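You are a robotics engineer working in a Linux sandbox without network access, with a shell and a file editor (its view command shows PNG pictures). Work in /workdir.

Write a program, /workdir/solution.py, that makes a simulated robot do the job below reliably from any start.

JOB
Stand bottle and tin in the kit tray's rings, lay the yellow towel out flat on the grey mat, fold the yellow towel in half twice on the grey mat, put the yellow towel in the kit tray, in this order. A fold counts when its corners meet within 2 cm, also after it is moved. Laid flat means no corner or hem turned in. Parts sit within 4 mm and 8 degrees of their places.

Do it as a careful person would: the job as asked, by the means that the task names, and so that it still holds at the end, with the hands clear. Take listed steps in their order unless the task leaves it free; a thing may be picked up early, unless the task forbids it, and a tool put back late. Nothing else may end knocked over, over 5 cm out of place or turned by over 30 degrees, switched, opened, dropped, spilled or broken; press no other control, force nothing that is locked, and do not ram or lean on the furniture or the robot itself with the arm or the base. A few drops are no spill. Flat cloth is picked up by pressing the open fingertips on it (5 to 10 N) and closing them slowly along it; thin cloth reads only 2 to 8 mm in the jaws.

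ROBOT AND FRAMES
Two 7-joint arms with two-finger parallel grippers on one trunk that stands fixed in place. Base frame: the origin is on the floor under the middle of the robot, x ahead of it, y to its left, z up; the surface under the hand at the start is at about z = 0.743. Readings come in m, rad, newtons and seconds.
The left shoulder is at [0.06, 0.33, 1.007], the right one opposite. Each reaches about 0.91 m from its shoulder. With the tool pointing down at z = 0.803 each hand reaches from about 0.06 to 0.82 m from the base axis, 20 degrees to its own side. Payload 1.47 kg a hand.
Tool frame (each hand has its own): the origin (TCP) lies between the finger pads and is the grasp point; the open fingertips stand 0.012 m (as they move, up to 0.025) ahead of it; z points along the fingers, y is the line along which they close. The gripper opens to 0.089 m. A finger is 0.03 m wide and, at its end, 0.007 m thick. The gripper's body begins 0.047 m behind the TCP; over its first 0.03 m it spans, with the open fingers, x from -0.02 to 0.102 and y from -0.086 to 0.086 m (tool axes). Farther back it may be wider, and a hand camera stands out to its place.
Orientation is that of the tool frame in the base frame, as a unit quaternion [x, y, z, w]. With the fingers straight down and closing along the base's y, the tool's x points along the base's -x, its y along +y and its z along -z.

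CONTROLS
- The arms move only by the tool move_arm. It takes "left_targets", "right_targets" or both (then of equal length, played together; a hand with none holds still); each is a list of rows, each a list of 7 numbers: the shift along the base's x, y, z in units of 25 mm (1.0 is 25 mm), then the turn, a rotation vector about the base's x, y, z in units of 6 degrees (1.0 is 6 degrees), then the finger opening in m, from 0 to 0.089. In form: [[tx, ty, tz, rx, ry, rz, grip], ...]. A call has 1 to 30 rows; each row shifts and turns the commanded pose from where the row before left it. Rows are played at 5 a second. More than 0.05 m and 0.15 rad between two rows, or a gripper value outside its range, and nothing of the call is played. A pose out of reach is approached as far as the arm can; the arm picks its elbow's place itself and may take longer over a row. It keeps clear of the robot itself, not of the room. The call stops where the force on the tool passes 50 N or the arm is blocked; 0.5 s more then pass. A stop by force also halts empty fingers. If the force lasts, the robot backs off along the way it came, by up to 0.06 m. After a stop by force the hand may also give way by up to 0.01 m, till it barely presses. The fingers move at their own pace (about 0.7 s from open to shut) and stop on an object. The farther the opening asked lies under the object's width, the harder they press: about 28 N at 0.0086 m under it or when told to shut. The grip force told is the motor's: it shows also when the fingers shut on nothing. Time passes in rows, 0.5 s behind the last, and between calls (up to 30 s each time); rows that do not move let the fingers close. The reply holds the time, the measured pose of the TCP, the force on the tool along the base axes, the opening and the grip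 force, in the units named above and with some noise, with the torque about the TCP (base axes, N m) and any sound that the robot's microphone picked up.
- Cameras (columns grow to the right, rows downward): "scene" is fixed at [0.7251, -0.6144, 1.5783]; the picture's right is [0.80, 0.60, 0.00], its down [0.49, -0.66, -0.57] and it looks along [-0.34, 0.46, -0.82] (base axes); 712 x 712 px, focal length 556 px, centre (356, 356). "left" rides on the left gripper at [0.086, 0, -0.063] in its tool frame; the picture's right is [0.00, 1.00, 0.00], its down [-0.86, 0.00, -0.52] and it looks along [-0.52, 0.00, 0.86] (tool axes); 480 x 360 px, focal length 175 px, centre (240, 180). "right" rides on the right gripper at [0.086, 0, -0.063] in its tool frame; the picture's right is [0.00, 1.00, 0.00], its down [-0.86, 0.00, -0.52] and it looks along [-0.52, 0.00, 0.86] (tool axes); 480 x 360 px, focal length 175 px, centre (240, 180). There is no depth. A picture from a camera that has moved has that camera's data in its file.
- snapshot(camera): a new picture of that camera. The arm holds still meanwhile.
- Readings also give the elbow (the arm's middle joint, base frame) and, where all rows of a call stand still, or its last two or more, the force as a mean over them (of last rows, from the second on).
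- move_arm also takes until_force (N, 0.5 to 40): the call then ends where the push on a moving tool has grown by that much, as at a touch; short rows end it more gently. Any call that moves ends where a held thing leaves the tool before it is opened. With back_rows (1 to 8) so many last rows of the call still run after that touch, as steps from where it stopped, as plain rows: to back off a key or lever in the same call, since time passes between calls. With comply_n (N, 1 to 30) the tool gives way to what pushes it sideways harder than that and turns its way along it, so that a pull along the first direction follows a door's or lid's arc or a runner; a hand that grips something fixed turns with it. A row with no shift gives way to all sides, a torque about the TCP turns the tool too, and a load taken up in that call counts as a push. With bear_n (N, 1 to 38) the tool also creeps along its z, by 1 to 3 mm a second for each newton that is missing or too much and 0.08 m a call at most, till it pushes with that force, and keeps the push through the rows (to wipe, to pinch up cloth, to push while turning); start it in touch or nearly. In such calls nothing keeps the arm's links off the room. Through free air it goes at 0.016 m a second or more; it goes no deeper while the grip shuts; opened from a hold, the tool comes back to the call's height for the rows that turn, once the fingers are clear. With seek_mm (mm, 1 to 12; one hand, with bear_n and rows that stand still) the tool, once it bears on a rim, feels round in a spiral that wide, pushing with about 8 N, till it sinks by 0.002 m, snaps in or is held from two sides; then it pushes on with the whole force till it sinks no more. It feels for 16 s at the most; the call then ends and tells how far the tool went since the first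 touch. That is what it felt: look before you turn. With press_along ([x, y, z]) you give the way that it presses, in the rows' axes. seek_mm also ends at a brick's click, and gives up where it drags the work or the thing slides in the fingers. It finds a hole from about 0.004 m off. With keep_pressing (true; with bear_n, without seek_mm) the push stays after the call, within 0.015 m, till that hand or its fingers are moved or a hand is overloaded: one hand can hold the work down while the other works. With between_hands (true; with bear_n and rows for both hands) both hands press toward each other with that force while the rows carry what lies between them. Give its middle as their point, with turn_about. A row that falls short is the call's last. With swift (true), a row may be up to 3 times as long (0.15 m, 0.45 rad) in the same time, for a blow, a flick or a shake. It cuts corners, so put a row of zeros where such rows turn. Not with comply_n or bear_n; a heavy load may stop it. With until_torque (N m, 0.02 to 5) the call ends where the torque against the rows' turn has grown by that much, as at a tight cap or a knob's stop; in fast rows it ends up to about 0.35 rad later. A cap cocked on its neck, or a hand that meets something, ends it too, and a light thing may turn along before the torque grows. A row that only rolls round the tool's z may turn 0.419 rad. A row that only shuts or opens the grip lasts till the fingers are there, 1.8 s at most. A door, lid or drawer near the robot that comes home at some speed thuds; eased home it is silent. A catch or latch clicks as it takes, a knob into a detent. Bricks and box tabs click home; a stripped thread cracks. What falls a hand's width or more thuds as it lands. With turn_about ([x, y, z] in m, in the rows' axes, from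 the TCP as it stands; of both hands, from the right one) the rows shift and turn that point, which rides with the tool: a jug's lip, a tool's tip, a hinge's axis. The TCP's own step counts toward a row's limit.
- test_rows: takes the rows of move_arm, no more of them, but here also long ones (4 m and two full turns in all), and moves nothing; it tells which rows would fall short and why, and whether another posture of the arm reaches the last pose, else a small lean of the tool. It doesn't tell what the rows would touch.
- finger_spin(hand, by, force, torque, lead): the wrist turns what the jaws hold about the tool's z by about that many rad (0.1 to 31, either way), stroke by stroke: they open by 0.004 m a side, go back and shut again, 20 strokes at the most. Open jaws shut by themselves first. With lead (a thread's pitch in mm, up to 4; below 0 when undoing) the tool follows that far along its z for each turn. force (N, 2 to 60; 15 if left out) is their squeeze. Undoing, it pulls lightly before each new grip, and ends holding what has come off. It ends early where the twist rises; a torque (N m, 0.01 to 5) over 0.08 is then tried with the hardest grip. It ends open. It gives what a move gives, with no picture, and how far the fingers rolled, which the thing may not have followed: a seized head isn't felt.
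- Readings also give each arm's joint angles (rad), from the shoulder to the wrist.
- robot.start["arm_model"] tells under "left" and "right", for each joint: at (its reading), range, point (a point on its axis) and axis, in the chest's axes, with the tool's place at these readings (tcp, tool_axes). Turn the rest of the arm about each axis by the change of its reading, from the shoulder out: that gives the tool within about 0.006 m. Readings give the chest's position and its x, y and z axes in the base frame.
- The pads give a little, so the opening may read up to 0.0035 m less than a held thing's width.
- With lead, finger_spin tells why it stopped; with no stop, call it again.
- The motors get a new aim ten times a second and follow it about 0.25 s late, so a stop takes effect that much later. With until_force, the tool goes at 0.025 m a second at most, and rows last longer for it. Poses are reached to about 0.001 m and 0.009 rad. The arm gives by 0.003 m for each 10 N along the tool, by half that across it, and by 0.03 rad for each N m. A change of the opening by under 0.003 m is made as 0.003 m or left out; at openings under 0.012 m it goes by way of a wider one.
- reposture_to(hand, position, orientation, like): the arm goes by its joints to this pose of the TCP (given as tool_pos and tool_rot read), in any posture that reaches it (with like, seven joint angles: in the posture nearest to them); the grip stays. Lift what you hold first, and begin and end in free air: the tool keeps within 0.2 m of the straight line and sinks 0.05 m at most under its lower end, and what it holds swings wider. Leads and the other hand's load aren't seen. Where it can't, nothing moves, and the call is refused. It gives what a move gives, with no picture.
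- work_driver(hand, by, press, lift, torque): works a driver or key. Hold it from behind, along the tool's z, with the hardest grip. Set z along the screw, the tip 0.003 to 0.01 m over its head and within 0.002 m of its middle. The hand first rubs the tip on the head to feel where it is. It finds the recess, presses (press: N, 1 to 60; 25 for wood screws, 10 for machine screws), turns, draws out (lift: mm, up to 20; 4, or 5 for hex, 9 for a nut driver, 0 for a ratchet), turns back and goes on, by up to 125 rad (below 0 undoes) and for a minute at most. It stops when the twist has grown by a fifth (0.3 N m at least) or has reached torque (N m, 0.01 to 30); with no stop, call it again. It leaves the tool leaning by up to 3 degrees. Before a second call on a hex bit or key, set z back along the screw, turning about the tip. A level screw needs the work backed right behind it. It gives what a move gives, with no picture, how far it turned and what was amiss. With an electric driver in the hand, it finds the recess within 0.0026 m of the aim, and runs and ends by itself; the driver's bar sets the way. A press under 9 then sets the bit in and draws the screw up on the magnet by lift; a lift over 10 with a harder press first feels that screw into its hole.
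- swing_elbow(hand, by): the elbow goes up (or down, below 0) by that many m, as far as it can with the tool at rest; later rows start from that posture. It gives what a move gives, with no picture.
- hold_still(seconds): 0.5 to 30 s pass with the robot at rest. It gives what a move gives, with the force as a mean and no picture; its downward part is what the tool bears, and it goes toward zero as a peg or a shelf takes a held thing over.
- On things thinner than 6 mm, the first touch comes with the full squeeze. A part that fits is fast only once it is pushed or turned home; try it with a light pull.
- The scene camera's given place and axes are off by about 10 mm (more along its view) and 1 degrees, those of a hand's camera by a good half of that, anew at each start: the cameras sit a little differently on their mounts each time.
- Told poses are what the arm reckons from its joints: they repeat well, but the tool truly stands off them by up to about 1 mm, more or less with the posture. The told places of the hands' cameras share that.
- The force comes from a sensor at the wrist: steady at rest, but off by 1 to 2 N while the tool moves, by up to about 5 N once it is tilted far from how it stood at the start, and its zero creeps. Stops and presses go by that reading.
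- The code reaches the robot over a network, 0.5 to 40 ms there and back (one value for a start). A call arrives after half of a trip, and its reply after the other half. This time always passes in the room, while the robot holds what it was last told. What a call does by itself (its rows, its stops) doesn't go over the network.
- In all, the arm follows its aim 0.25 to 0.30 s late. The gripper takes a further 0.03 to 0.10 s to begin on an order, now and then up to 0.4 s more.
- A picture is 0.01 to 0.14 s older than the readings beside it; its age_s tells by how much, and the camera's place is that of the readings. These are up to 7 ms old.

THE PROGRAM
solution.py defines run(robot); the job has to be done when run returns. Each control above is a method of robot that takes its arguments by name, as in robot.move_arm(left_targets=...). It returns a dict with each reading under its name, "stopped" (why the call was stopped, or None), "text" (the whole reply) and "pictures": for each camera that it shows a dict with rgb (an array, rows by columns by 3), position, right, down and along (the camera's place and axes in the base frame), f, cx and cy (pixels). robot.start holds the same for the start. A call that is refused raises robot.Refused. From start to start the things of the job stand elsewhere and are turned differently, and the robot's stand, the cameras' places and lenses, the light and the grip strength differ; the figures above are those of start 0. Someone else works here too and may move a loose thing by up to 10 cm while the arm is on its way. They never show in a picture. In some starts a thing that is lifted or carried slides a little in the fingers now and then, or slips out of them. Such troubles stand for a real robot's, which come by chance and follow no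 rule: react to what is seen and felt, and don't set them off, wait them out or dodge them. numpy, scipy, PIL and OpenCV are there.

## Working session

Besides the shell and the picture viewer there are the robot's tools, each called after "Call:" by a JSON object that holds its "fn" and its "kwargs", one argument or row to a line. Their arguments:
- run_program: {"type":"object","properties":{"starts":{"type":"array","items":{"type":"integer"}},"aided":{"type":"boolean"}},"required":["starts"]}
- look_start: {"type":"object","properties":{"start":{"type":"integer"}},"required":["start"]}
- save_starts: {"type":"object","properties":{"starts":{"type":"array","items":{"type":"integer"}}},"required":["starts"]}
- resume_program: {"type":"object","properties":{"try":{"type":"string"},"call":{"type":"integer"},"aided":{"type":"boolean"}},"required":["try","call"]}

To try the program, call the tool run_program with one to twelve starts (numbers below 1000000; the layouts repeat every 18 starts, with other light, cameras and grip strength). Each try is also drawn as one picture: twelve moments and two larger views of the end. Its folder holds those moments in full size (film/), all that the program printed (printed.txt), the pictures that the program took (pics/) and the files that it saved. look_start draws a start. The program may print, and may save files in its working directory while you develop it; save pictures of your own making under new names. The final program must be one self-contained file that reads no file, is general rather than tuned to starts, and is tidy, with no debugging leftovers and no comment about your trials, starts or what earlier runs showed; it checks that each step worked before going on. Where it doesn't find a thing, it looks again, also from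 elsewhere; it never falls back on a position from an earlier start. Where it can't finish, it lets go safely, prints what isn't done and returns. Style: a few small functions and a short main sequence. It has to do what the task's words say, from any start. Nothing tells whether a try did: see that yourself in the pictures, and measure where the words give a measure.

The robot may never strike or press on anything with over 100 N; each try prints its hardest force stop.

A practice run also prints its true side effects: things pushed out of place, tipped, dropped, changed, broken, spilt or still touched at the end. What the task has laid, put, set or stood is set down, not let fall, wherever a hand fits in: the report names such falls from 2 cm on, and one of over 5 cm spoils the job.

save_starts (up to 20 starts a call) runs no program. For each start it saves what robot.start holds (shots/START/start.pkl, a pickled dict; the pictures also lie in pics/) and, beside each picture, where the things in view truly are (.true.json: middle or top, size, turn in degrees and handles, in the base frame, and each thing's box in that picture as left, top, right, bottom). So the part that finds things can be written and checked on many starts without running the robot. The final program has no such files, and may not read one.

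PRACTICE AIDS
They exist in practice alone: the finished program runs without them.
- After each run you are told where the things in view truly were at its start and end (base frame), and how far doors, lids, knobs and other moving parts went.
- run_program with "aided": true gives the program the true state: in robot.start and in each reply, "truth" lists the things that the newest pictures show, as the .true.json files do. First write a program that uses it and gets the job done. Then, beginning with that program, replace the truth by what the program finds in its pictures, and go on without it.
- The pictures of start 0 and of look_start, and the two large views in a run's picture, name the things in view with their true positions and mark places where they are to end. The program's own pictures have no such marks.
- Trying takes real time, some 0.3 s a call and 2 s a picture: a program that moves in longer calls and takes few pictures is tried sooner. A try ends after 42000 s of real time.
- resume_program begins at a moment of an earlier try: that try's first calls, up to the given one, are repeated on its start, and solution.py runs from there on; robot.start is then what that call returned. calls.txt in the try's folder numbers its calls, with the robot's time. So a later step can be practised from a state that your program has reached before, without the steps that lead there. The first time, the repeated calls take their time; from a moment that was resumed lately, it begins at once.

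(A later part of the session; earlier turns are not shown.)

View /tmp/sheetL.png

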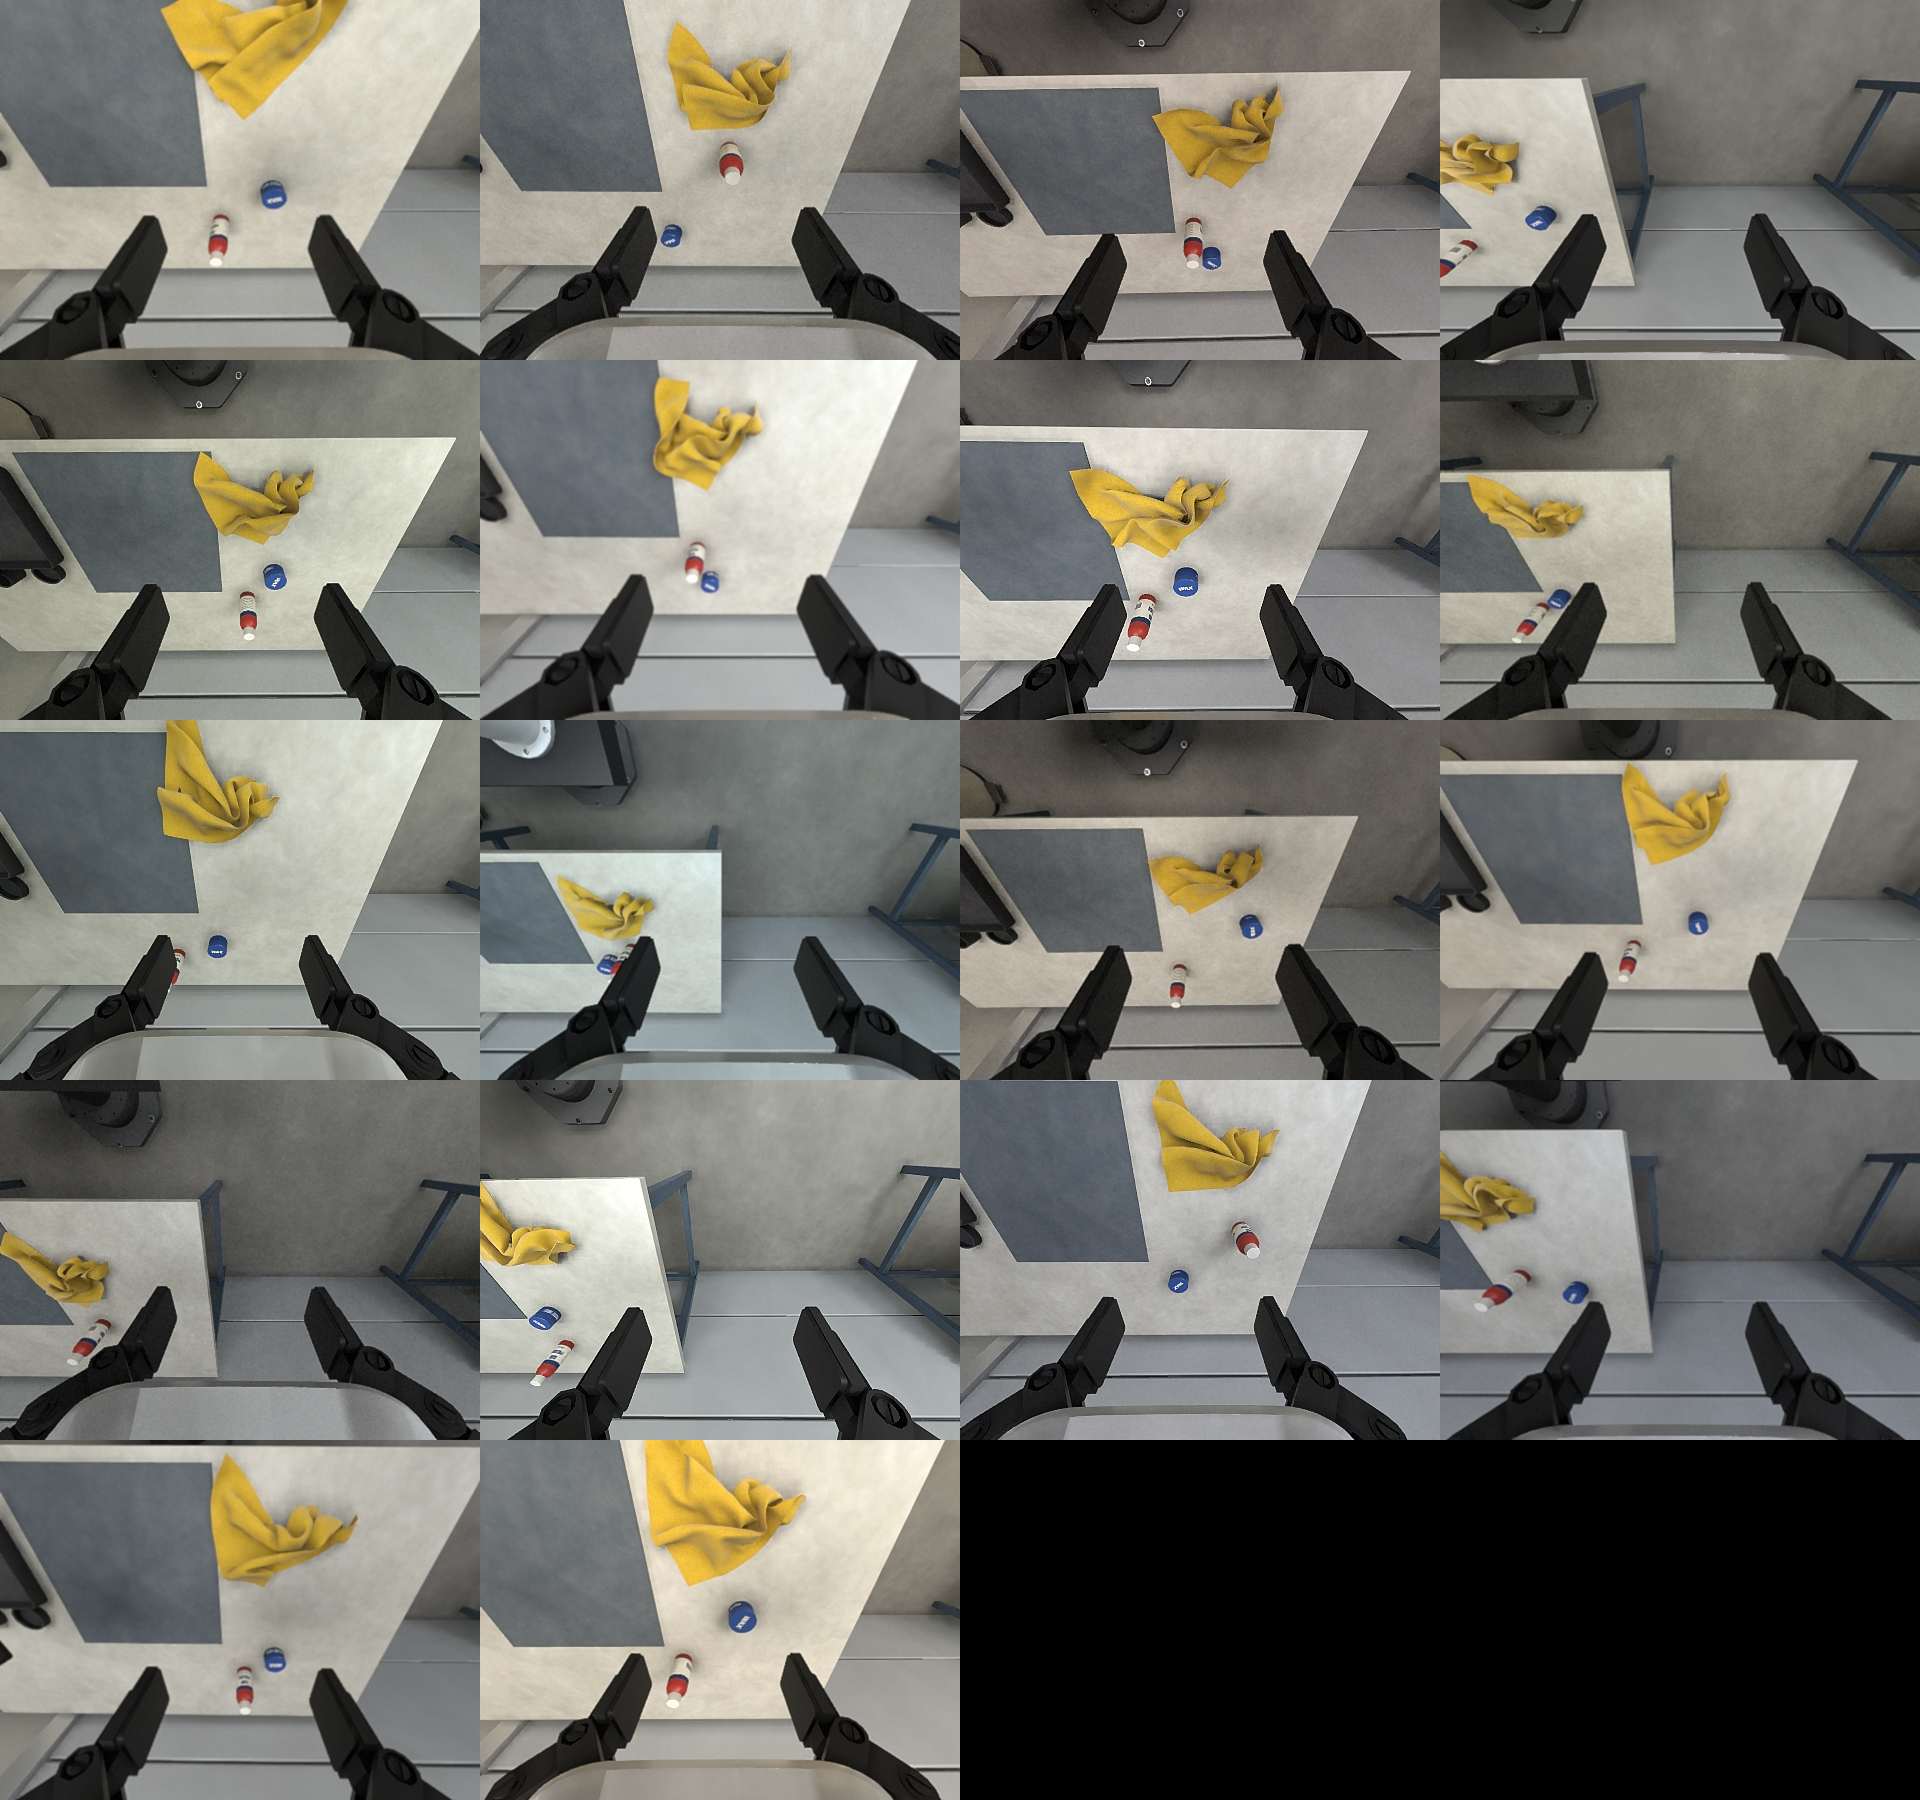

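```bash
mkdir -p /workdir/dev && cd /workdir && cat > dev/base.py <<'EOF'
import time
import numpy as np
import cv2
from scipy.spatial.transform import Rotation as Rot

DOWN = Rot.from_quat([0, 1, 0, 0])
HANDS = ("left", "right")


def tool(yaw=0.0, pitch=0.0, roll=0.0):
    """fingers down; pitch>0 leans the fingertips away from the camera side; yaw about base z (deg)"""
    return Rot.from_euler("z", yaw, degrees=True) * Rot.from_euler("y", -pitch, degrees=True) * Rot.from_euler("x", roll, degrees=True) * DOWN


class Bot:
    def __init__(self, robot):
        self.r = robot
        self.s = robot.start
        self.grip = {h: min(0.089, self.s[h + "_finger_gap"] if self.s[h + "_finger_gap"] > 0.012 else 0.0) for h in HANDS}

    def pos(self, h):
        return np.array(self.s[h + "_tool_pos"], float)

    def rot(self, h):
        return Rot.from_quat(self.s[h + "_tool_rot"])

    def call(self, name, **kw):
        self.s = getattr(self.r, name)(**kw)
        if self.s.get("stopped"):
            print("  stopped:", self.s["stopped"])
        return self.s

    def snap(self, cam):
        return self.call("snapshot", camera=cam)["pictures"][cam]

    def path(self, ways, step=0.04, turn=0.12, **kw):
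        """ways: {hand: [(pos, rot, grip), ...]} equal length"""
        cur = {h: (self.pos(h), self.rot(h), self.grip[h]) for h in ways}
        rows = {h: [] for h in ways}
        for i in range(len(next(iter(ways.values())))):
            n = 1
            tg = {}
            for h in ways:
                p, r, g = ways[h][i]
                p = cur[h][0] if p is None else np.array(p, float)
                r = cur[h][1] if r is None else r
                g = cur[h][2] if g is None else g
                tg[h] = (p, r, g)
                n = max(n, int(np.ceil(np.linalg.norm(p - cur[h][0]) / step)), int(np.ceil((r * cur[h][1].inv()).magnitude() / turn)))
            for h in ways:
                p, r, g = tg[h]
                d = (p - cur[h][0]) / n / 0.025
                w = np.degrees((r * cur[h][1].inv()).as_rotvec()) / n / 6
                rows[h] += [[*map(float, d), *map(float, w), float(g)] for _ in range(n)]
                cur[h] = tg[h]
        for h in ways:
            self.grip[h] = cur[h][2]
        N = len(next(iter(rows.values())))
        for a in range(0, N, 30):
            self.call("move_arm", **{h + "_targets": rows[h][a:a + 30] for h in ways}, **kw)
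            if self.s.get("stopped"):
                break
        return self.s

    def go(self, h, p=None, r=None, g=None, **kw):
        return self.path({h: [(p, r, g)]}, **kw)

    def show(self, tag=""):
        s = self.s
        print(tag, "t", s["time_s"], *[f"| {h[0]} {s[h+'_tool_pos']} F{s[h+'_wrist_force']} gap {s[h+'_finger_gap']} {s[h+'_finger_force']}" for h in HANDS])

    def thing(self, name):
        for t in self.s.get("truth", []) if isinstance(self.s.get("truth"), list) else self.s.get("truth", {}).get("things", []):
            if t["name"] == name:
                return t
EOF
cat > dev/e1.py <<'EOF'
def run(robot):
    b = Bot(robot)
    print(robot.start.keys())
    print(robot.start["truth"])
    t0=time.time()
    b.go("right", [0.50, -0.413, 0.90], tool(0, -10))
    print(time.time()-t0, b.s["text"], b.s.keys(), list(b.s["pictures"].keys()))
    b.snap("right")
    print(time.time()-t0, b.s["text"])
    b.go("right", [0.50, -0.36, 0.83], tool(0, 0))
    b.snap("right")
    b.go("right", [0.50, -0.47, 0.83], tool(0, 0))
    b.snap("right")
    b.path({"right":[([0.40, -0.2, 1.0], tool(0, 0), None)], "left":[([0.36,0.2,0.92],tool(0,-30),None)]})
    b.snap("left")
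    b.show()
    print(time.time()-t0)
    b.go("right", [0.40,-0.2,0.79])
    b.go("right", [0.40,-0.2,0.74], until_force=5, step=0.004)
    print(b.s["text"])
    b.go("right", [0.40,-0.2,0.79], g=0.03)
    b.go("right", [0.40,-0.2,0.74], until_force=5, step=0.004)
    b.show("g30")
    b.go("right", [0.40,-0.2,0.79], g=0.0)
    b.go("right", [0.40,-0.2,0.74], until_force=5, step=0.004)
    b.show("g0")
    b.go("right", [0.40,-0.2,0.9], g=0.0)
    b.snap("right")
    print(robot.test_rows(left_targets=[[20,0,0,0,0,0,0.08],[0,-20,0,0,0,0,0.08]])["text"])
    print(time.time()-t0)
EOF
cat dev/base.py dev/e1.py > solution.py
```

```text
(no output)
```

Call:
{"fn": "run_program", "kwargs": {
  "starts": [0],
  "aided": true
}}

```text
start 0: the program crashed; ended at 2 s after 2 calls; force stops 0; side effects: none; picture: runs/003_start0/film.png
truly, at the start (base frame, m): polish bottle middle [0.681, 0.111, 0.801], turned -45.0 degrees; wax tin middle [0.585, 0.234, 0.76], turned -76.0 degrees; yellow towel middle [0.304, 0.205, 0.758], its own corners [[0.215, 0.309, 0.759], [0.288, 0.253, 0.741], [0.276, 0.049, 0.744], [0.428, 0.167, 0.741]], 32% lying open; grey mat top [0.395, -0.095, 0.743], turned -90.0 degrees; kit tray top [0.348, -0.413, 0.744], turned -90.0 degrees; kit tray middle [0.381, -0.413, 0.757], turned -90.0 degrees
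truly, at the end (base frame, m): polish bottle middle [0.681, 0.111, 0.801], turned -45.0 degrees; wax tin middle [0.585, 0.234, 0.76], turned -76.0 degrees; yellow towel middle [0.304, 0.205, 0.758], its own corners [[0.215, 0.309, 0.759], [0.288, 0.253, 0.741], [0.276, 0.049, 0.744], [0.428, 0.167, 0.741]], 32% lying open; grey mat top [0.395, -0.095, 0.743], turned -90.0 degrees; kit tray top [0.348, -0.413, 0.744], turned -90.0 degrees; kit tray middle [0.381, -0.413, 0.757], turned -90.0 degrees
 0.744], [0.428, 0.167, 0.741]], 'lies_open': 0.32}, {'name': 'grey mat', 'top': [0.395, -0.095, 0.743], 'size': [0.36, 0.36], 'yaw': -90.0}, {'name': 'kit tray', 'top': [0.348, -0.413, 0.744], 'size': [0.219, 0.219], 'yaw': -90.0}, {'name': 'kit tray', 'centre': [0.381, -0.413, 0.757], 'size': [0.225, 0.29, 0.035], 'yaw': -90.0, 'tilt': 0, 'foot_top_z': [0.74, 0.775]}]
2.294080972671509 time_s: 2.0
left_tool_pos: [0.436, 0.1581, 1.0165]
left_tool_rot: [-0.002, 1.0, -0.001, 0.001]
left_wrist_force: [0.1, -0.2, 0.0]
left_ft_torque: [0.02, 0.0, -0.01]
left_finger_gap: 0.0887
left_finger_force: 0.0
left_joint angles: [0.691, -0.223, -0.237, 2.128, -0.056, 1.23, -2.662]
left_elbow: [0.056, 0.3491, 1.304]
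right_tool_pos: [0.5012, -0.4115, 0.8997]
right_tool_rot: [0.0, 0.996, 0.0, -0.089]
right_wrist_force: [0.7, 0.8, -0.3]
right_ft_torque: [-0.06, 0.09, 0.0]
right_finger_gap: 0.0887
right_finger_force: 0.1
right_joint angles: [1.735, -0.576, -1.724, 2.014, -0.586, 1.292, -2.868]
right_elbow: [0.1378, -0.485, 1.248]
right joints allow a turn about the tool's z of: [6.283, -0.524]
chest position: [0.0002, 0.0001, 1.007]
chest axes: [[1.0, 0.0, -0.0003], [0.0, 1.0, -0.0002], [0.0003, 0.0002, 1.0]] dict_keys(['stopped', 'text', 'time_s', 'left_tool_pos', 'left_tool_rot', 'left_wrist_force', 'left_ft_torque', 'left_finger_gap', 'left_finger_force', 'left_joint angles', 'left_elbow', 'right_tool_pos', 'right_tool_rot', 'right_wrist_force', 'right_ft_torque', 'right_finger_gap', 'right_finger_force', 'right_joint angles', 'right_elbow', "right joints allow a turn about the tool's z of", 'chest position', 'chest axes', 'truth', 'pictures']) []
2.8326733112335205 taken
Traceback (most recent call last):
  File "solution.py", line 85, in run
    b.go("right", [0.50, -0.36, 0.83], tool(0, 0))
    ~~~~^^^^^^^^^^^^^^^^^^^^^^^^^^^^^^^^^^^^^^^^^^
  File "solution.py", line 66, in go
    return self.path({h: [(p, r, g)]}, **kw)
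           ~~~~~~~~~^^^^^^^^^^^^^^^^^^^^^^^^
  File "solution.py", line 38, in path
    cur = {h: (self.pos(h), self.rot(h), self.grip[h]) for h in ways}
               ~~~~~~~~^^^
  File "solution.py", line 22, in pos
    return np.array(self.s[h + "_tool_pos"], float)
                    ~~~~~~^^^^^^^^^^^^^^^^^
KeyError: 'right_tool_pos'
```

```bash
cd /workdir && python3 - <<'EOF'
s=open('dev/base.py').read()
s=s.replace('''        return self.call("snapshot", camera=cam)["pictures"][cam]''','''        out = self.r.snapshot(camera=cam)
        self.truth = out.get("truth", getattr(self, "truth", None))
        return out["pictures"][cam]''')
s=s.replace('''        for t in self.s.get("truth", []) if isinstance(self.s.get("truth"), list) else self.s.get("truth", {}).get("things", []):''','''        for t in self.truth or []:''')
s=s.replace('''        self.s = robot.start
''','''        self.s = robot.start
        self.truth = robot.start.get("truth")
''')
open('dev/base.py','w').write(s)
s=open('dev/e1.py').read()
s=s.replace('''    print(robot.start["truth"])\n''','').replace('''    print(time.time()-t0, b.s["text"], b.s.keys(), list(b.s["pictures"].keys()))\n''','').replace('''    print(time.time()-t0, b.s["text"])\n''','').replace("    print(robot.start.keys())\n","")
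open('dev/e1.py','w').write(s)
EOF
cat dev/base.py dev/e1.py > solution.py
```

```text
(no output)
```

Call:
{"fn": "run_program", "kwargs": {
  "starts": [0],
  "aided": true
}}

```text
start 0: the program ran to its end; ended at 21 s after 17 calls; force stops 0; side effects: none; picture: runs/004_start0/film.png
truly, at the start (base frame, m): polish bottle middle [0.681, 0.111, 0.801], turned -45.0 degrees; wax tin middle [0.585, 0.234, 0.76], turned -76.0 degrees; yellow towel middle [0.304, 0.205, 0.758], its own corners [[0.215, 0.309, 0.759], [0.288, 0.253, 0.741], [0.276, 0.049, 0.744], [0.428, 0.167, 0.741]], 32% lying open; grey mat top [0.395, -0.095, 0.743], turned -90.0 degrees; kit tray top [0.348, -0.413, 0.744], turned -90.0 degrees; kit tray middle [0.381, -0.413, 0.757], turned -90.0 degrees
truly, at the end (base frame, m): polish bottle middle [0.681, 0.111, 0.801], turned -45.0 degrees; wax tin middle [0.585, 0.234, 0.76], turned -76.0 degrees; yellow towel middle [0.304, 0.205, 0.758], its own corners [[0.215, 0.309, 0.759], [0.288, 0.253, 0.741], [0.276, 0.049, 0.744], [0.428, 0.167, 0.741]], 32% lying open; grey mat top [0.395, -0.095, 0.743], turned -90.0 degrees; kit tray top [0.348, -0.413, 0.744], turned -90.0 degrees; kit tray middle [0.381, -0.413, 0.757], turned -90.0 degrees
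 t 7.4 | l [0.3602, 0.1998, 0.9204] F[0.1, 0.0, 0.2] gap 0.0887 0.0 | r [0.4004, -0.1999, 0.9989] F[0.1, -0.3, 0.1] gap 0.0887 0.1
11.473872900009155
  stopped: stopped in row 11 (right hand): the force on the tool changed by as much as was asked; the commanded pose now lies on the row's line, as far along as the tool got
time_s: 12.3
left_tool_pos: [0.3601, 0.1999, 0.9204]
left_tool_rot: [0.0, 0.965, 0.002, -0.26]
left_wrist_force: [-0.1, -0.2, 0.0]
left_ft_torque: [0.03, -0.01, -0.02]
left_finger_gap: 0.0887
left_finger_force: 0.2
left_joint angles: [0.641, -0.005, -0.339, 2.176, 0.147, 1.48, -2.892]
left_elbow: [0.109, 0.315, 1.3]
right_tool_pos: [0.4, -0.2001, 0.7551]
right_tool_rot: [-0.002, 1.0, 0.0, 0.0]
right_wrist_force: [-1.2, -0.2, 2.3]
right_ft_torque: [-0.11, 0.03, -0.04]
right_finger_gap: 0.0887
right_finger_force: 0.2
right_joint angles: [1.274, 0.201, -0.845, 2.623, 0.386, 0.41, -3.061]
right_elbow: [0.1252, -0.2529, 1.287]
right joints allow a turn about the tool's z of: [6.283, 0.0]
chest position: [-0.0002, -0.0001, 1.007]
chest axes: [[1.0, 0.0, 0.0001], [0.0, 1.0, 0.0], [-0.0001, 0.0, 1.0]]
stopped in row 11 (right hand): the force on the tool changed by as much as was asked; the commanded pose now lies on the row's line, as far along as the tool got
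  stopped: stopped in row 8 (right hand): the force on the tool changed by as much as was asked; the commanded pose now lies on the row's line, as far along as the tool got
g30 t 15.7 | l [0.3601, 0.1998, 0.9204] F[-0.1, -0.2, 0.1] gap 0.0887 0.2 | r [0.4001, -0.2003, 0.7678] F[0.0, -0.3, 1.1] gap 0.0296 0.1
  stopped: stopped in row 8 (right hand): the force on the tool changed by as much as was asked; the commanded pose now lies on the row's line, as far along as the tool got
g0 t 19.1 | l [0.3601, 0.1998, 0.9204] F[-0.1, -0.1, 0.1] gap 0.0887 0.1 | r [0.4001, -0.1998, 0.7672] F[0.2, -0.4, 0.7] gap 0.0 22.7
left hand would fall short: row 1, 2 (row 1: the arm is stretched; short by 0.243 m and 0.0 rad; no clear posture reaches the last pose from here)
29.473875284194946
```

```bash
cd /workdir; ls -R runs/004*; cat runs/004*/calls.txt | cut -c1-200
```

```text
runs/004_start0:
calls.txt
film
film.png
pics
printed.txt
solution.py

runs/004_start0/film:
00_0s.png
01_0s.png
02_7s.png
03_7s.png
04_7s.png
05_14s.png
06_14s.png
07_19s.png
08_19s.png
09_19s.png
10_21s.png
11_21s.png

runs/004_start0/pics:
000_left.json
000_left.png
000_right.json
000_right.png
000_scene.json
000_scene.png
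002_right.json
002_right.png
004_right.json
004_right.png
006_right.json
006_right.png
009_left.json
009_left.png
019_right.json
019_right.png
1 2.0 s move_arm
2 2.0 s snapshot
3 3.1 s move_arm
4 3.1 s snapshot
5 4.3 s move_arm
6 4.3 s snapshot
7 7.4 s move_arm
8 7.4 s snapshot
9 9.7 s move_arm
10 12.3 s move_arm
11 13.6 s move_arm
12 15.7 s move_arm
13 17.0 s move_arm
14 19.1 s move_arm
15 20.8 s move_arm
16 20.8 s snapshot
17 20.8 s test_rows
```

```bash
cd /workdir; cat > dev/sheet.py <<'EOF'
import sys
from PIL import Image, ImageDraw
# usage: sheet.py out cols width files...
out, cols, w = sys.argv[1], int(sys.argv[2]), int(sys.argv[3])
fs = sys.argv[4:]
ims = [Image.open(f).convert("RGB") for f in fs]
ims = [im.resize((w, int(im.height * w / im.width)), Image.LANCZOS) for im in ims]
rows = [ims[i:i + cols] for i in range(0, len(ims), cols)]
H = sum(max(i.height for i in r) for r in rows)
S = Image.new("RGB", (cols * w, H))
y = 0; k = 0
for r in rows:
    for j, im in enumerate(r):
        S.paste(im, (j * w, y)); ImageDraw.Draw(S).text((j * w + 3, y + 3), fs[k].split("/")[-1], fill=(255, 0, 255)); k += 1
    y += max(i.height for i in r)
S.save(out)
EOF
cd runs/004_start0/pics; python3 /workdir/dev/sheet.py /tmp/a.png 2 720 002_right.png 004_right.png 009_left.png 019_right.png
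```

```text
(no output)
```

View /tmp/a.png

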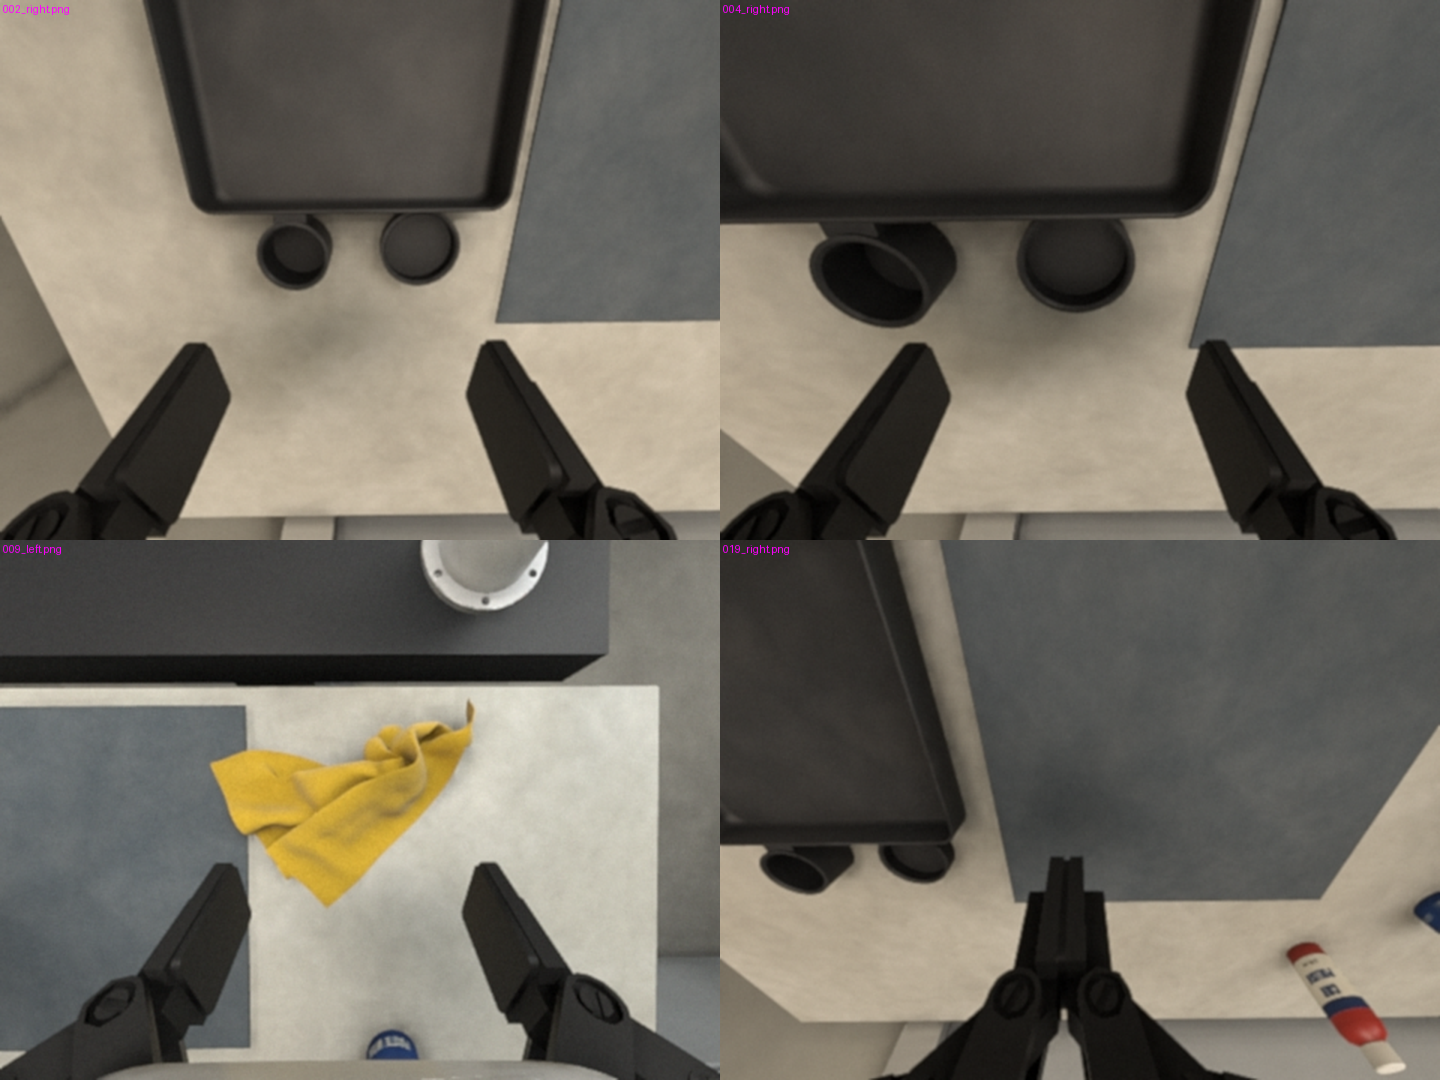

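```bash
cd /workdir && cat >> dev/base.py <<'EOF'

    def towel(self, cam="scene"):
        self.snap(cam)
        t = self.thing("yellow towel")
        if t: print("   towel", t["own_corners"], t["lies_open"], t["top_z"])
        return t

    def still(self, grips, **kw):
        rows = {h + "_targets": [[0, 0, 0, 0, 0, 0, float(g)] for g in gs] for h, gs in grips.items()}
        for h, gs in grips.items():
            self.grip[h] = float(gs[-1])
        return self.call("move_arm", **rows, **kw)

    def pinch(self, h, xy, rot, g=0.04, n=7, z=0.743, step=0.004):
        self.go(h, [xy[0], xy[1], z + 0.045], rot, g)
        self.go(h, [xy[0], xy[1], z + 0.015], until_force=3, step=0.004)
        self.show("touch")
        self.still({h: [g] * 3}, bear_n=n)
        self.show("bear")
        self.still({h: list(np.arange(g - step, 0.011, -step)) + [0, 0]}, bear_n=n)
        self.show("shut")
EOF
cat > dev/e2.py <<'EOF'
def run(robot):
    b = Bot(robot)
    c2=np.array([0.276,0.049]); c3=np.array([0.428,0.167])
    # left: corner 3, closing across the held edge
    e=np.array([-0.7,-0.7]); hdir=np.array([-0.7,0.7])
    p=c3+0.018*e+0.012*hdir
    b.go("left",[p[0],p[1],0.88],tool(45),0.04)
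    b.snap("left")
    b.pinch("left",p,tool(45),z=0.74)
    b.snap("left")
    b.go("left",[p[0],p[1],0.80])
    b.show("lifted")
    b.snap("left")
    t=b.towel()
    c2=np.array(t["own_corners"][2][:2])
    e=np.array([0.92,0.39]); hdir=np.array([-0.39,0.92])
    p2=c2+0.018*e+0.012*hdir
    b.go("left",[p[0]+0.02,p[1]+0.02,0.80])
    b.go("right",[p2[0]+0.05,p2[1]-0.1,0.9],tool(-157),0.04)
    b.go("right",[p2[0],p2[1],0.85],tool(-157),0.04)
    b.snap("right")
    b.pinch("right",p2,tool(-157))
    b.snap("right")
    b.go("right",[p2[0],p2[1],0.80])
    b.towel()
    b.path({"left":[([0.46,0.17,0.95],tool(60),None),([0.45,0.03,1.10],tool(90),None)],"right":[([0.3,0.0,0.95],tool(-200),None),([0.45,-0.21,1.10],tool(-270),None)]},step=0.025)
    b.show("up")
    b.towel()
    b.snap("left"); b.snap("right")
EOF
cat dev/base.py dev/e2.py > solution.py
```

```text
(no output)
```

Call:
{"fn": "run_program", "kwargs": {
  "starts": [0],
  "aided": true
}}

```text
start 0: the program ran to its end; ended at 33 s after 25 calls; force stops 0; side effects: polishing towel is still touched; picture: runs/005_start0/film.png
truly, at the start (base frame, m): polish bottle middle [0.681, 0.111, 0.801], turned -45.0 degrees; wax tin middle [0.585, 0.234, 0.76], turned -76.0 degrees; yellow towel middle [0.304, 0.205, 0.758], its own corners [[0.215, 0.309, 0.759], [0.288, 0.253, 0.741], [0.276, 0.049, 0.744], [0.428, 0.167, 0.741]], 32% lying open; grey mat top [0.395, -0.095, 0.743], turned -90.0 degrees; kit tray top [0.348, -0.413, 0.744], turned -90.0 degrees; kit tray middle [0.381, -0.413, 0.757], turned -90.0 degrees
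truly, at the end (base frame, m): polish bottle middle [0.681, 0.111, 0.801], turned -45.0 degrees; wax tin middle [0.585, 0.234, 0.76], turned -76.0 degrees; yellow towel middle [0.443, 0.002, 0.904], its own corners [[0.504, 0.053, 0.815], [0.393, 0.013, 0.744], [0.534, -0.055, 0.863], [0.449, 0.046, 1.075]], 17% lying open; grey mat top [0.395, -0.095, 0.743], turned -90.0 degrees; kit tray top [0.348, -0.413, 0.744], turned -90.0 degrees; kit tray middle [0.381, -0.413, 0.757], turned -90.0 degrees
  stopped: stopped in row 7 (left hand): the force on the tool changed by as much as was asked; the commanded pose now lies on the row's line, as far along as the tool got
touch t 5.2 | l [0.4085, 0.1624, 0.766] F[0.4, 0.1, 0.7] gap 0.0399 0.3 | r [0.4278, -0.1754, 1.0272] F[0.1, -0.1, 0.1] gap 0.0887 0.0
bear t 6.4 | l [0.4085, 0.1622, 0.7656] F[-1.5, -0.1, 9.3] gap 0.0405 1.6 | r [0.4277, -0.1755, 1.0272] F[0.3, -0.2, 0.0] gap 0.0887 0.0
shut t 14.1 | l [0.4083, 0.1623, 0.7663] F[-1.1, 0.7, 7.0] gap 0.0027 5.2 | r [0.4277, -0.1754, 1.0272] F[0.2, -0.1, -0.2] gap 0.0887 0.1
lifted t 14.9 | l [0.4062, 0.1638, 0.7978] F[0.4, -0.4, -0.2] gap 0.0027 4.9 | r [0.4279, -0.1755, 1.0271] F[0.0, 0.4, 0.0] gap 0.0887 0.1
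   towel [[0.222, 0.309, 0.776], [0.288, 0.252, 0.741], [0.274, 0.048, 0.744], [0.418, 0.175, 0.772]] 0.32 0.807
  stopped: stopped in row 3 (right hand): the force on the tool changed by as much as was asked (hand on the other arm); the commanded pose now lies on the row's line, as far along as the tool got
touch t 24.2 | l [0.4233, 0.1886, 0.7861] F[-0.7, -0.7, -0.3] gap 0.0027 4.8 | r [0.2868, 0.0735, 0.803] F[-0.4, 0.2, 0.6] gap 0.0405 0.1
bear t 25.3 | l [0.4239, 0.1896, 0.7844] F[1.5, 1.9, -3.8] gap 0.0027 4.7 | r [0.2875, 0.0753, 0.8007] F[-1.3, -2.0, 4.1] gap 0.0405 0.1
shut t 28.1 | l [0.424, 0.19, 0.784] F[2.0, 2.4, -6.2] gap 0.0027 4.7 | r [0.2883, 0.076, 0.7999] F[-1.6, -3.0, 6.2] gap 0.0 23.1
   towel [[0.259, 0.347, 0.766], [0.288, 0.252, 0.741], [0.274, 0.048, 0.744], [0.436, 0.202, 0.761]] 0.39 0.8
up t 33.2 | l [0.4493, 0.0297, 1.1005] F[0.0, 0.1, -0.3] gap 0.0027 4.8 | r [0.4497, -0.2111, 1.0991] F[0.6, -0.7, 0.4] gap 0.0 22.5
   towel [[0.506, 0.05, 0.815], [0.393, 0.016, 0.744], [0.534, -0.059, 0.864], [0.449, 0.046, 1.075]] 0.17 1.089
```

```bash
cd /workdir; cd $(ls -d runs/* | tail -1); cat printed.txt | cut -c1-220; cd pics; python3 /workdir/dev/sheet.py /tmp/a.png 4 480 $(ls *.png | grep -v ^000)
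```

```text
  stopped: stopped in row 7 (left hand): the force on the tool changed by as much as was asked; the commanded pose now lies on the row's line, as far along as the tool got
touch t 5.2 | l [0.4085, 0.1624, 0.766] F[0.4, 0.1, 0.7] gap 0.0399 0.3 | r [0.4278, -0.1754, 1.0272] F[0.1, -0.1, 0.1] gap 0.0887 0.0
bear t 6.4 | l [0.4085, 0.1622, 0.7656] F[-1.5, -0.1, 9.3] gap 0.0405 1.6 | r [0.4277, -0.1755, 1.0272] F[0.3, -0.2, 0.0] gap 0.0887 0.0
shut t 14.1 | l [0.4083, 0.1623, 0.7663] F[-1.1, 0.7, 7.0] gap 0.0027 5.2 | r [0.4277, -0.1754, 1.0272] F[0.2, -0.1, -0.2] gap 0.0887 0.1
lifted t 14.9 | l [0.4062, 0.1638, 0.7978] F[0.4, -0.4, -0.2] gap 0.0027 4.9 | r [0.4279, -0.1755, 1.0271] F[0.0, 0.4, 0.0] gap 0.0887 0.1
   towel [[0.222, 0.309, 0.776], [0.288, 0.252, 0.741], [0.274, 0.048, 0.744], [0.418, 0.175, 0.772]] 0.32 0.807
  stopped: stopped in row 3 (right hand): the force on the tool changed by as much as was asked (hand on the other arm); the commanded pose now lies on the row's line, as far along as the tool got
touch t 24.2 | l [0.4233, 0.1886, 0.7861] F[-0.7, -0.7, -0.3] gap 0.0027 4.8 | r [0.2868, 0.0735, 0.803] F[-0.4, 0.2, 0.6] gap 0.0405 0.1
bear t 25.3 | l [0.4239, 0.1896, 0.7844] F[1.5, 1.9, -3.8] gap 0.0027 4.7 | r [0.2875, 0.0753, 0.8007] F[-1.3, -2.0, 4.1] gap 0.0405 0.1
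shut t 28.1 | l [0.424, 0.19, 0.784] F[2.0, 2.4, -6.2] gap 0.0027 4.7 | r [0.2883, 0.076, 0.7999] F[-1.6, -3.0, 6.2] gap 0.0 23.1
   towel [[0.259, 0.347, 0.766], [0.288, 0.252, 0.741], [0.274, 0.048, 0.744], [0.436, 0.202, 0.761]] 0.39 0.8
up t 33.2 | l [0.4493, 0.0297, 1.1005] F[0.0, 0.1, -0.3] gap 0.0027 4.8 | r [0.4497, -0.2111, 1.0991] F[0.6, -0.7, 0.4] gap 0.0 22.5
   towel [[0.506, 0.05, 0.815], [0.393, 0.016, 0.744], [0.534, -0.059, 0.864], [0.449, 0.046, 1.075]] 0.17 1.089
```

View /tmp/a.png

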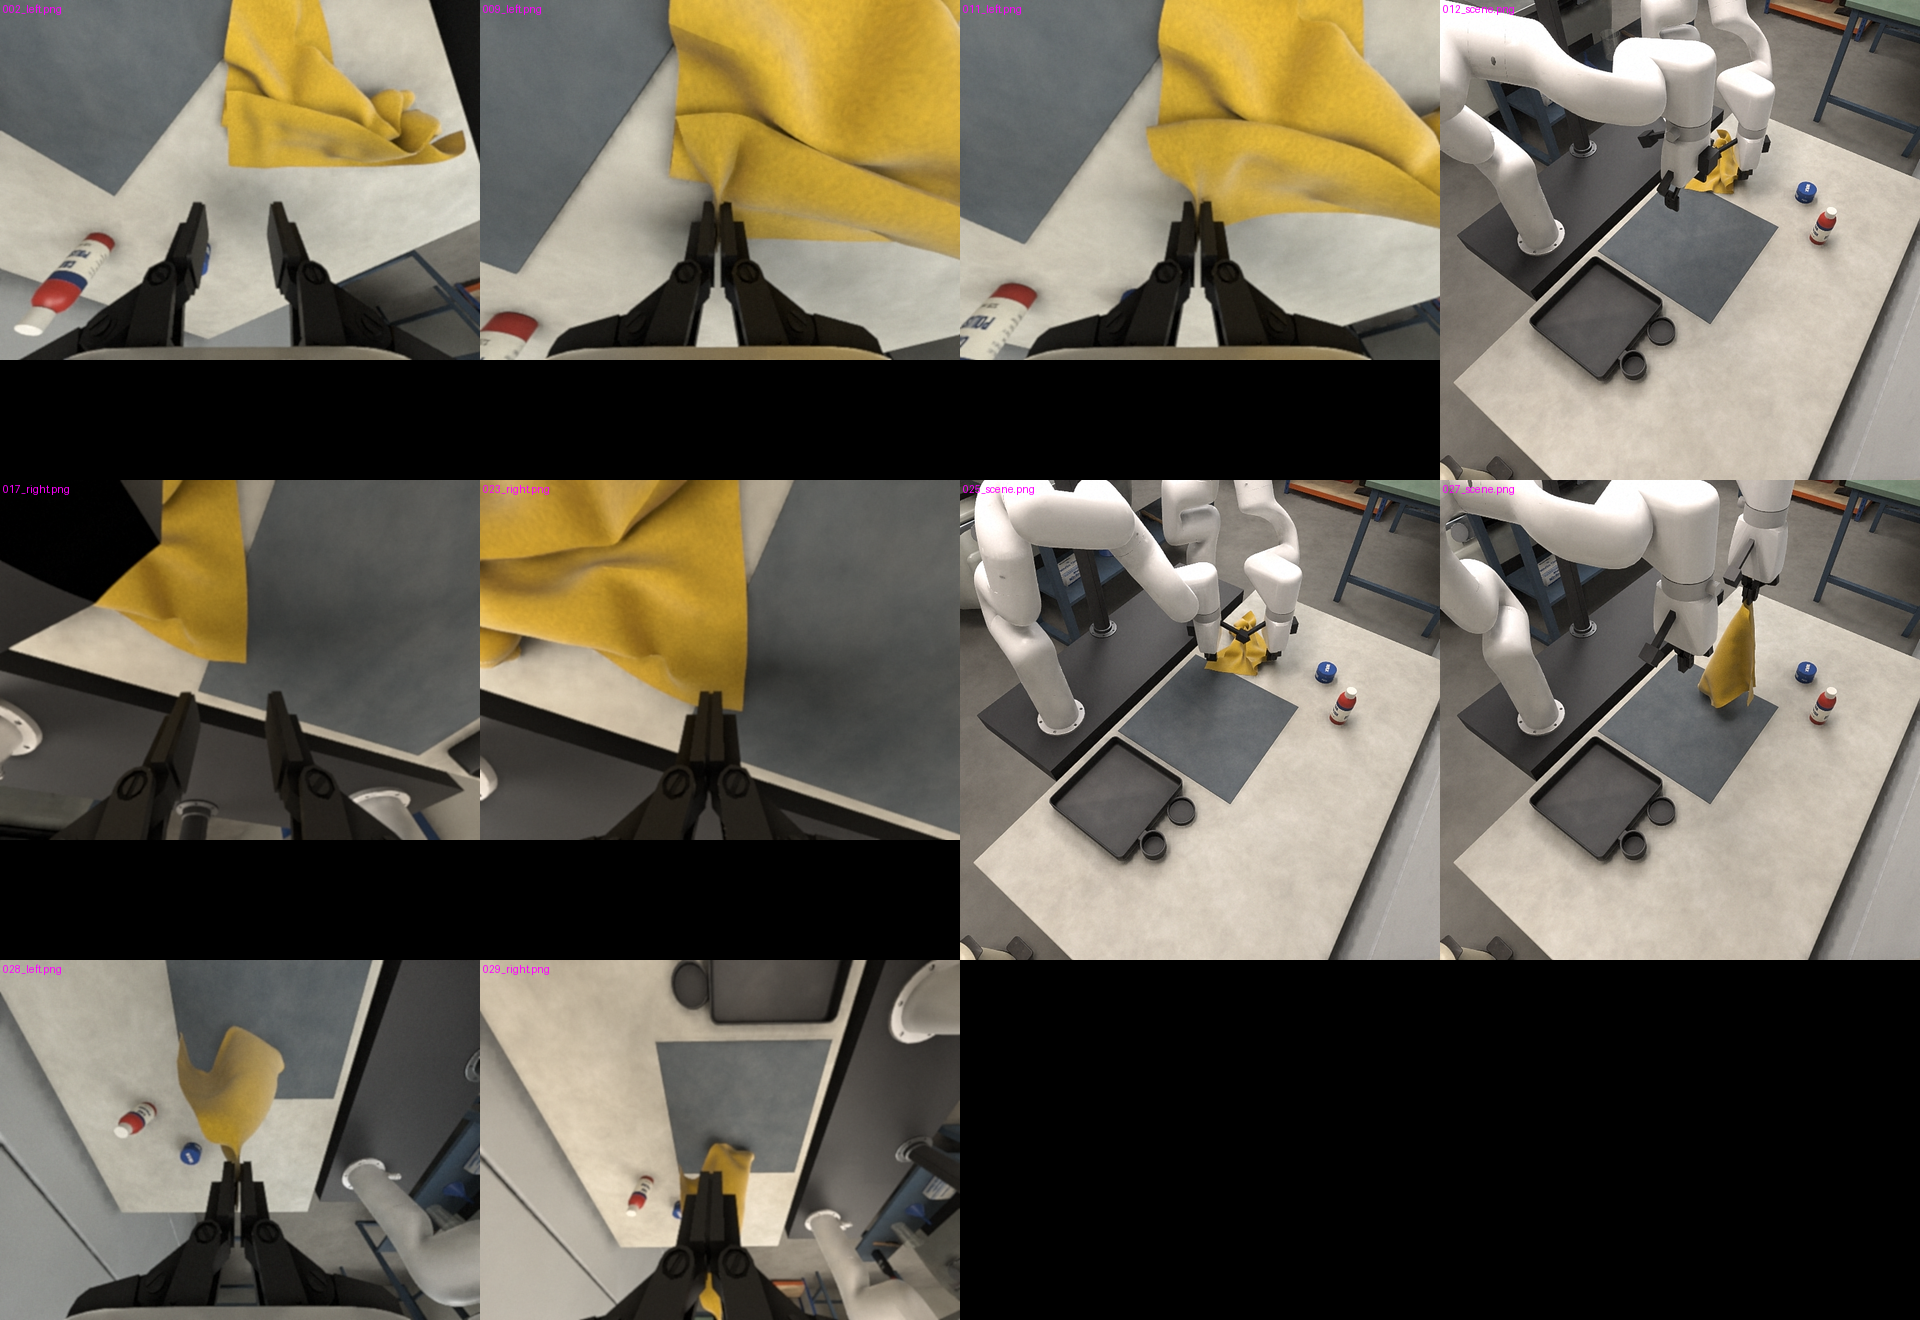

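```bash
cd /workdir && python3 - <<'EOF'
s=open('dev/base.py').read()
s=s.replace('''print("  stopped:", self.s["stopped"])''','''if "as much as was asked;" not in self.s["stopped"]: print("  stopped:", self.s["stopped"][:150])''')
s=s.replace('''        print(tag, "t", s["time_s"], *[f"| {h[0]} {s[h+'_tool_pos']} F{s[h+'_wrist_force']} gap {s[h+'_finger_gap']} {s[h+'_finger_force']}" for h in HANDS])''','''        print(tag, "t", s["time_s"], *[f"| {h[0]} {np.round(s[h+'_tool_pos'],3).tolist()} F{s[h+'_wrist_force']} gap {s[h+'_finger_gap']} {s[h+'_finger_force']}".replace(", "," ") for h in hands])''')
s=s.replace('def show(self, tag=""):','def show(self, tag="", hands=HANDS):')
s=s.replace('''        self.show("touch")
        self.still({h: [g] * 3}, bear_n=n)
        self.show("bear")
        self.still({h: list(np.arange(g - step, 0.011, -step)) + [0, 0]}, bear_n=n)
        self.show("shut")''','''        self.still({h: [g] * 2 + list(np.arange(g - step, 0.011, -step)) + [0]}, bear_n=n)
        self.show("shut", [h])''').replace("z=0.743, step=0.004","z=0.743, step=0.009")
open('dev/base.py','w').write(s)
EOF
cat > dev/e2.py <<'EOF'
def run(robot):
    b = Bot(robot)
    c2=np.array([0.276,0.049]); c3=np.array([0.428,0.167])
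    e=np.array([-0.7,-0.7]); hdir=np.array([-0.7,0.7])
    p=c3+0.012*e+0.015*hdir
    b.go("left",[p[0],p[1],0.88],tool(135),0.04)
    b.pinch("left",p,tool(135),z=0.74)
    b.snap("left")
    b.go("left",[p[0]+0.015,p[1]+0.015,0.78])
    b.snap("left")
    e=np.array([0.92,0.39]); hdir=np.array([-0.39,0.92])
    p2=c2+0.012*e+0.015*hdir
    b.go("right",[p2[0]+0.05,p2[1]-0.15,0.9],tool(-120),0.04)
    b.go("right",[p2[0]+0.05,p2[1]-0.15,0.9],tool(-247),0.04,turn=0.4)
    b.go("right",[p2[0],p2[1],0.85],tool(-247),0.04)
    b.pinch("right",p2,tool(-247))
    b.snap("right")
    b.path({"left":[([0.42,0.15,0.95],tool(150),None),([0.40,0.01,1.08],tool(180),None)],"right":[([0.3,0.0,0.95],tool(-220),None),([0.40,-0.20,1.08],tool(-180),None)]},step=0.025)
    b.show("up")
    b.towel()
    for w in (0.23,0.24,0.25,0.26,0.27,0.28,0.29,0.30):
        b.path({"left":[([0.40,-0.095+w/2,1.08],tool(180),None)],"right":[([0.40,-0.095-w/2,1.08],tool(-180),None)]},step=0.025)
        b.show(str(w))
        if b.s["right_wrist_force"][1]-b.s["left_wrist_force"][1]>4: break
    b.towel()
    b.snap("left"); b.snap("right")
EOF
cat dev/base.py dev/e2.py > solution.py
cat > dev/last.sh <<'EOF'
#!/bin/bash
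# last.sh cols width [pattern]
d=$(ls -d /workdir/runs/* | tail -1); cd $d/pics; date; echo $d
python3 /workdir/dev/sheet.py /tmp/a.png $1 $2 $(ls *.png | grep -v ^000 | grep -E "${3:-png}")
EOF
chmod +x dev/last.sh
```

```text
(no output)
```

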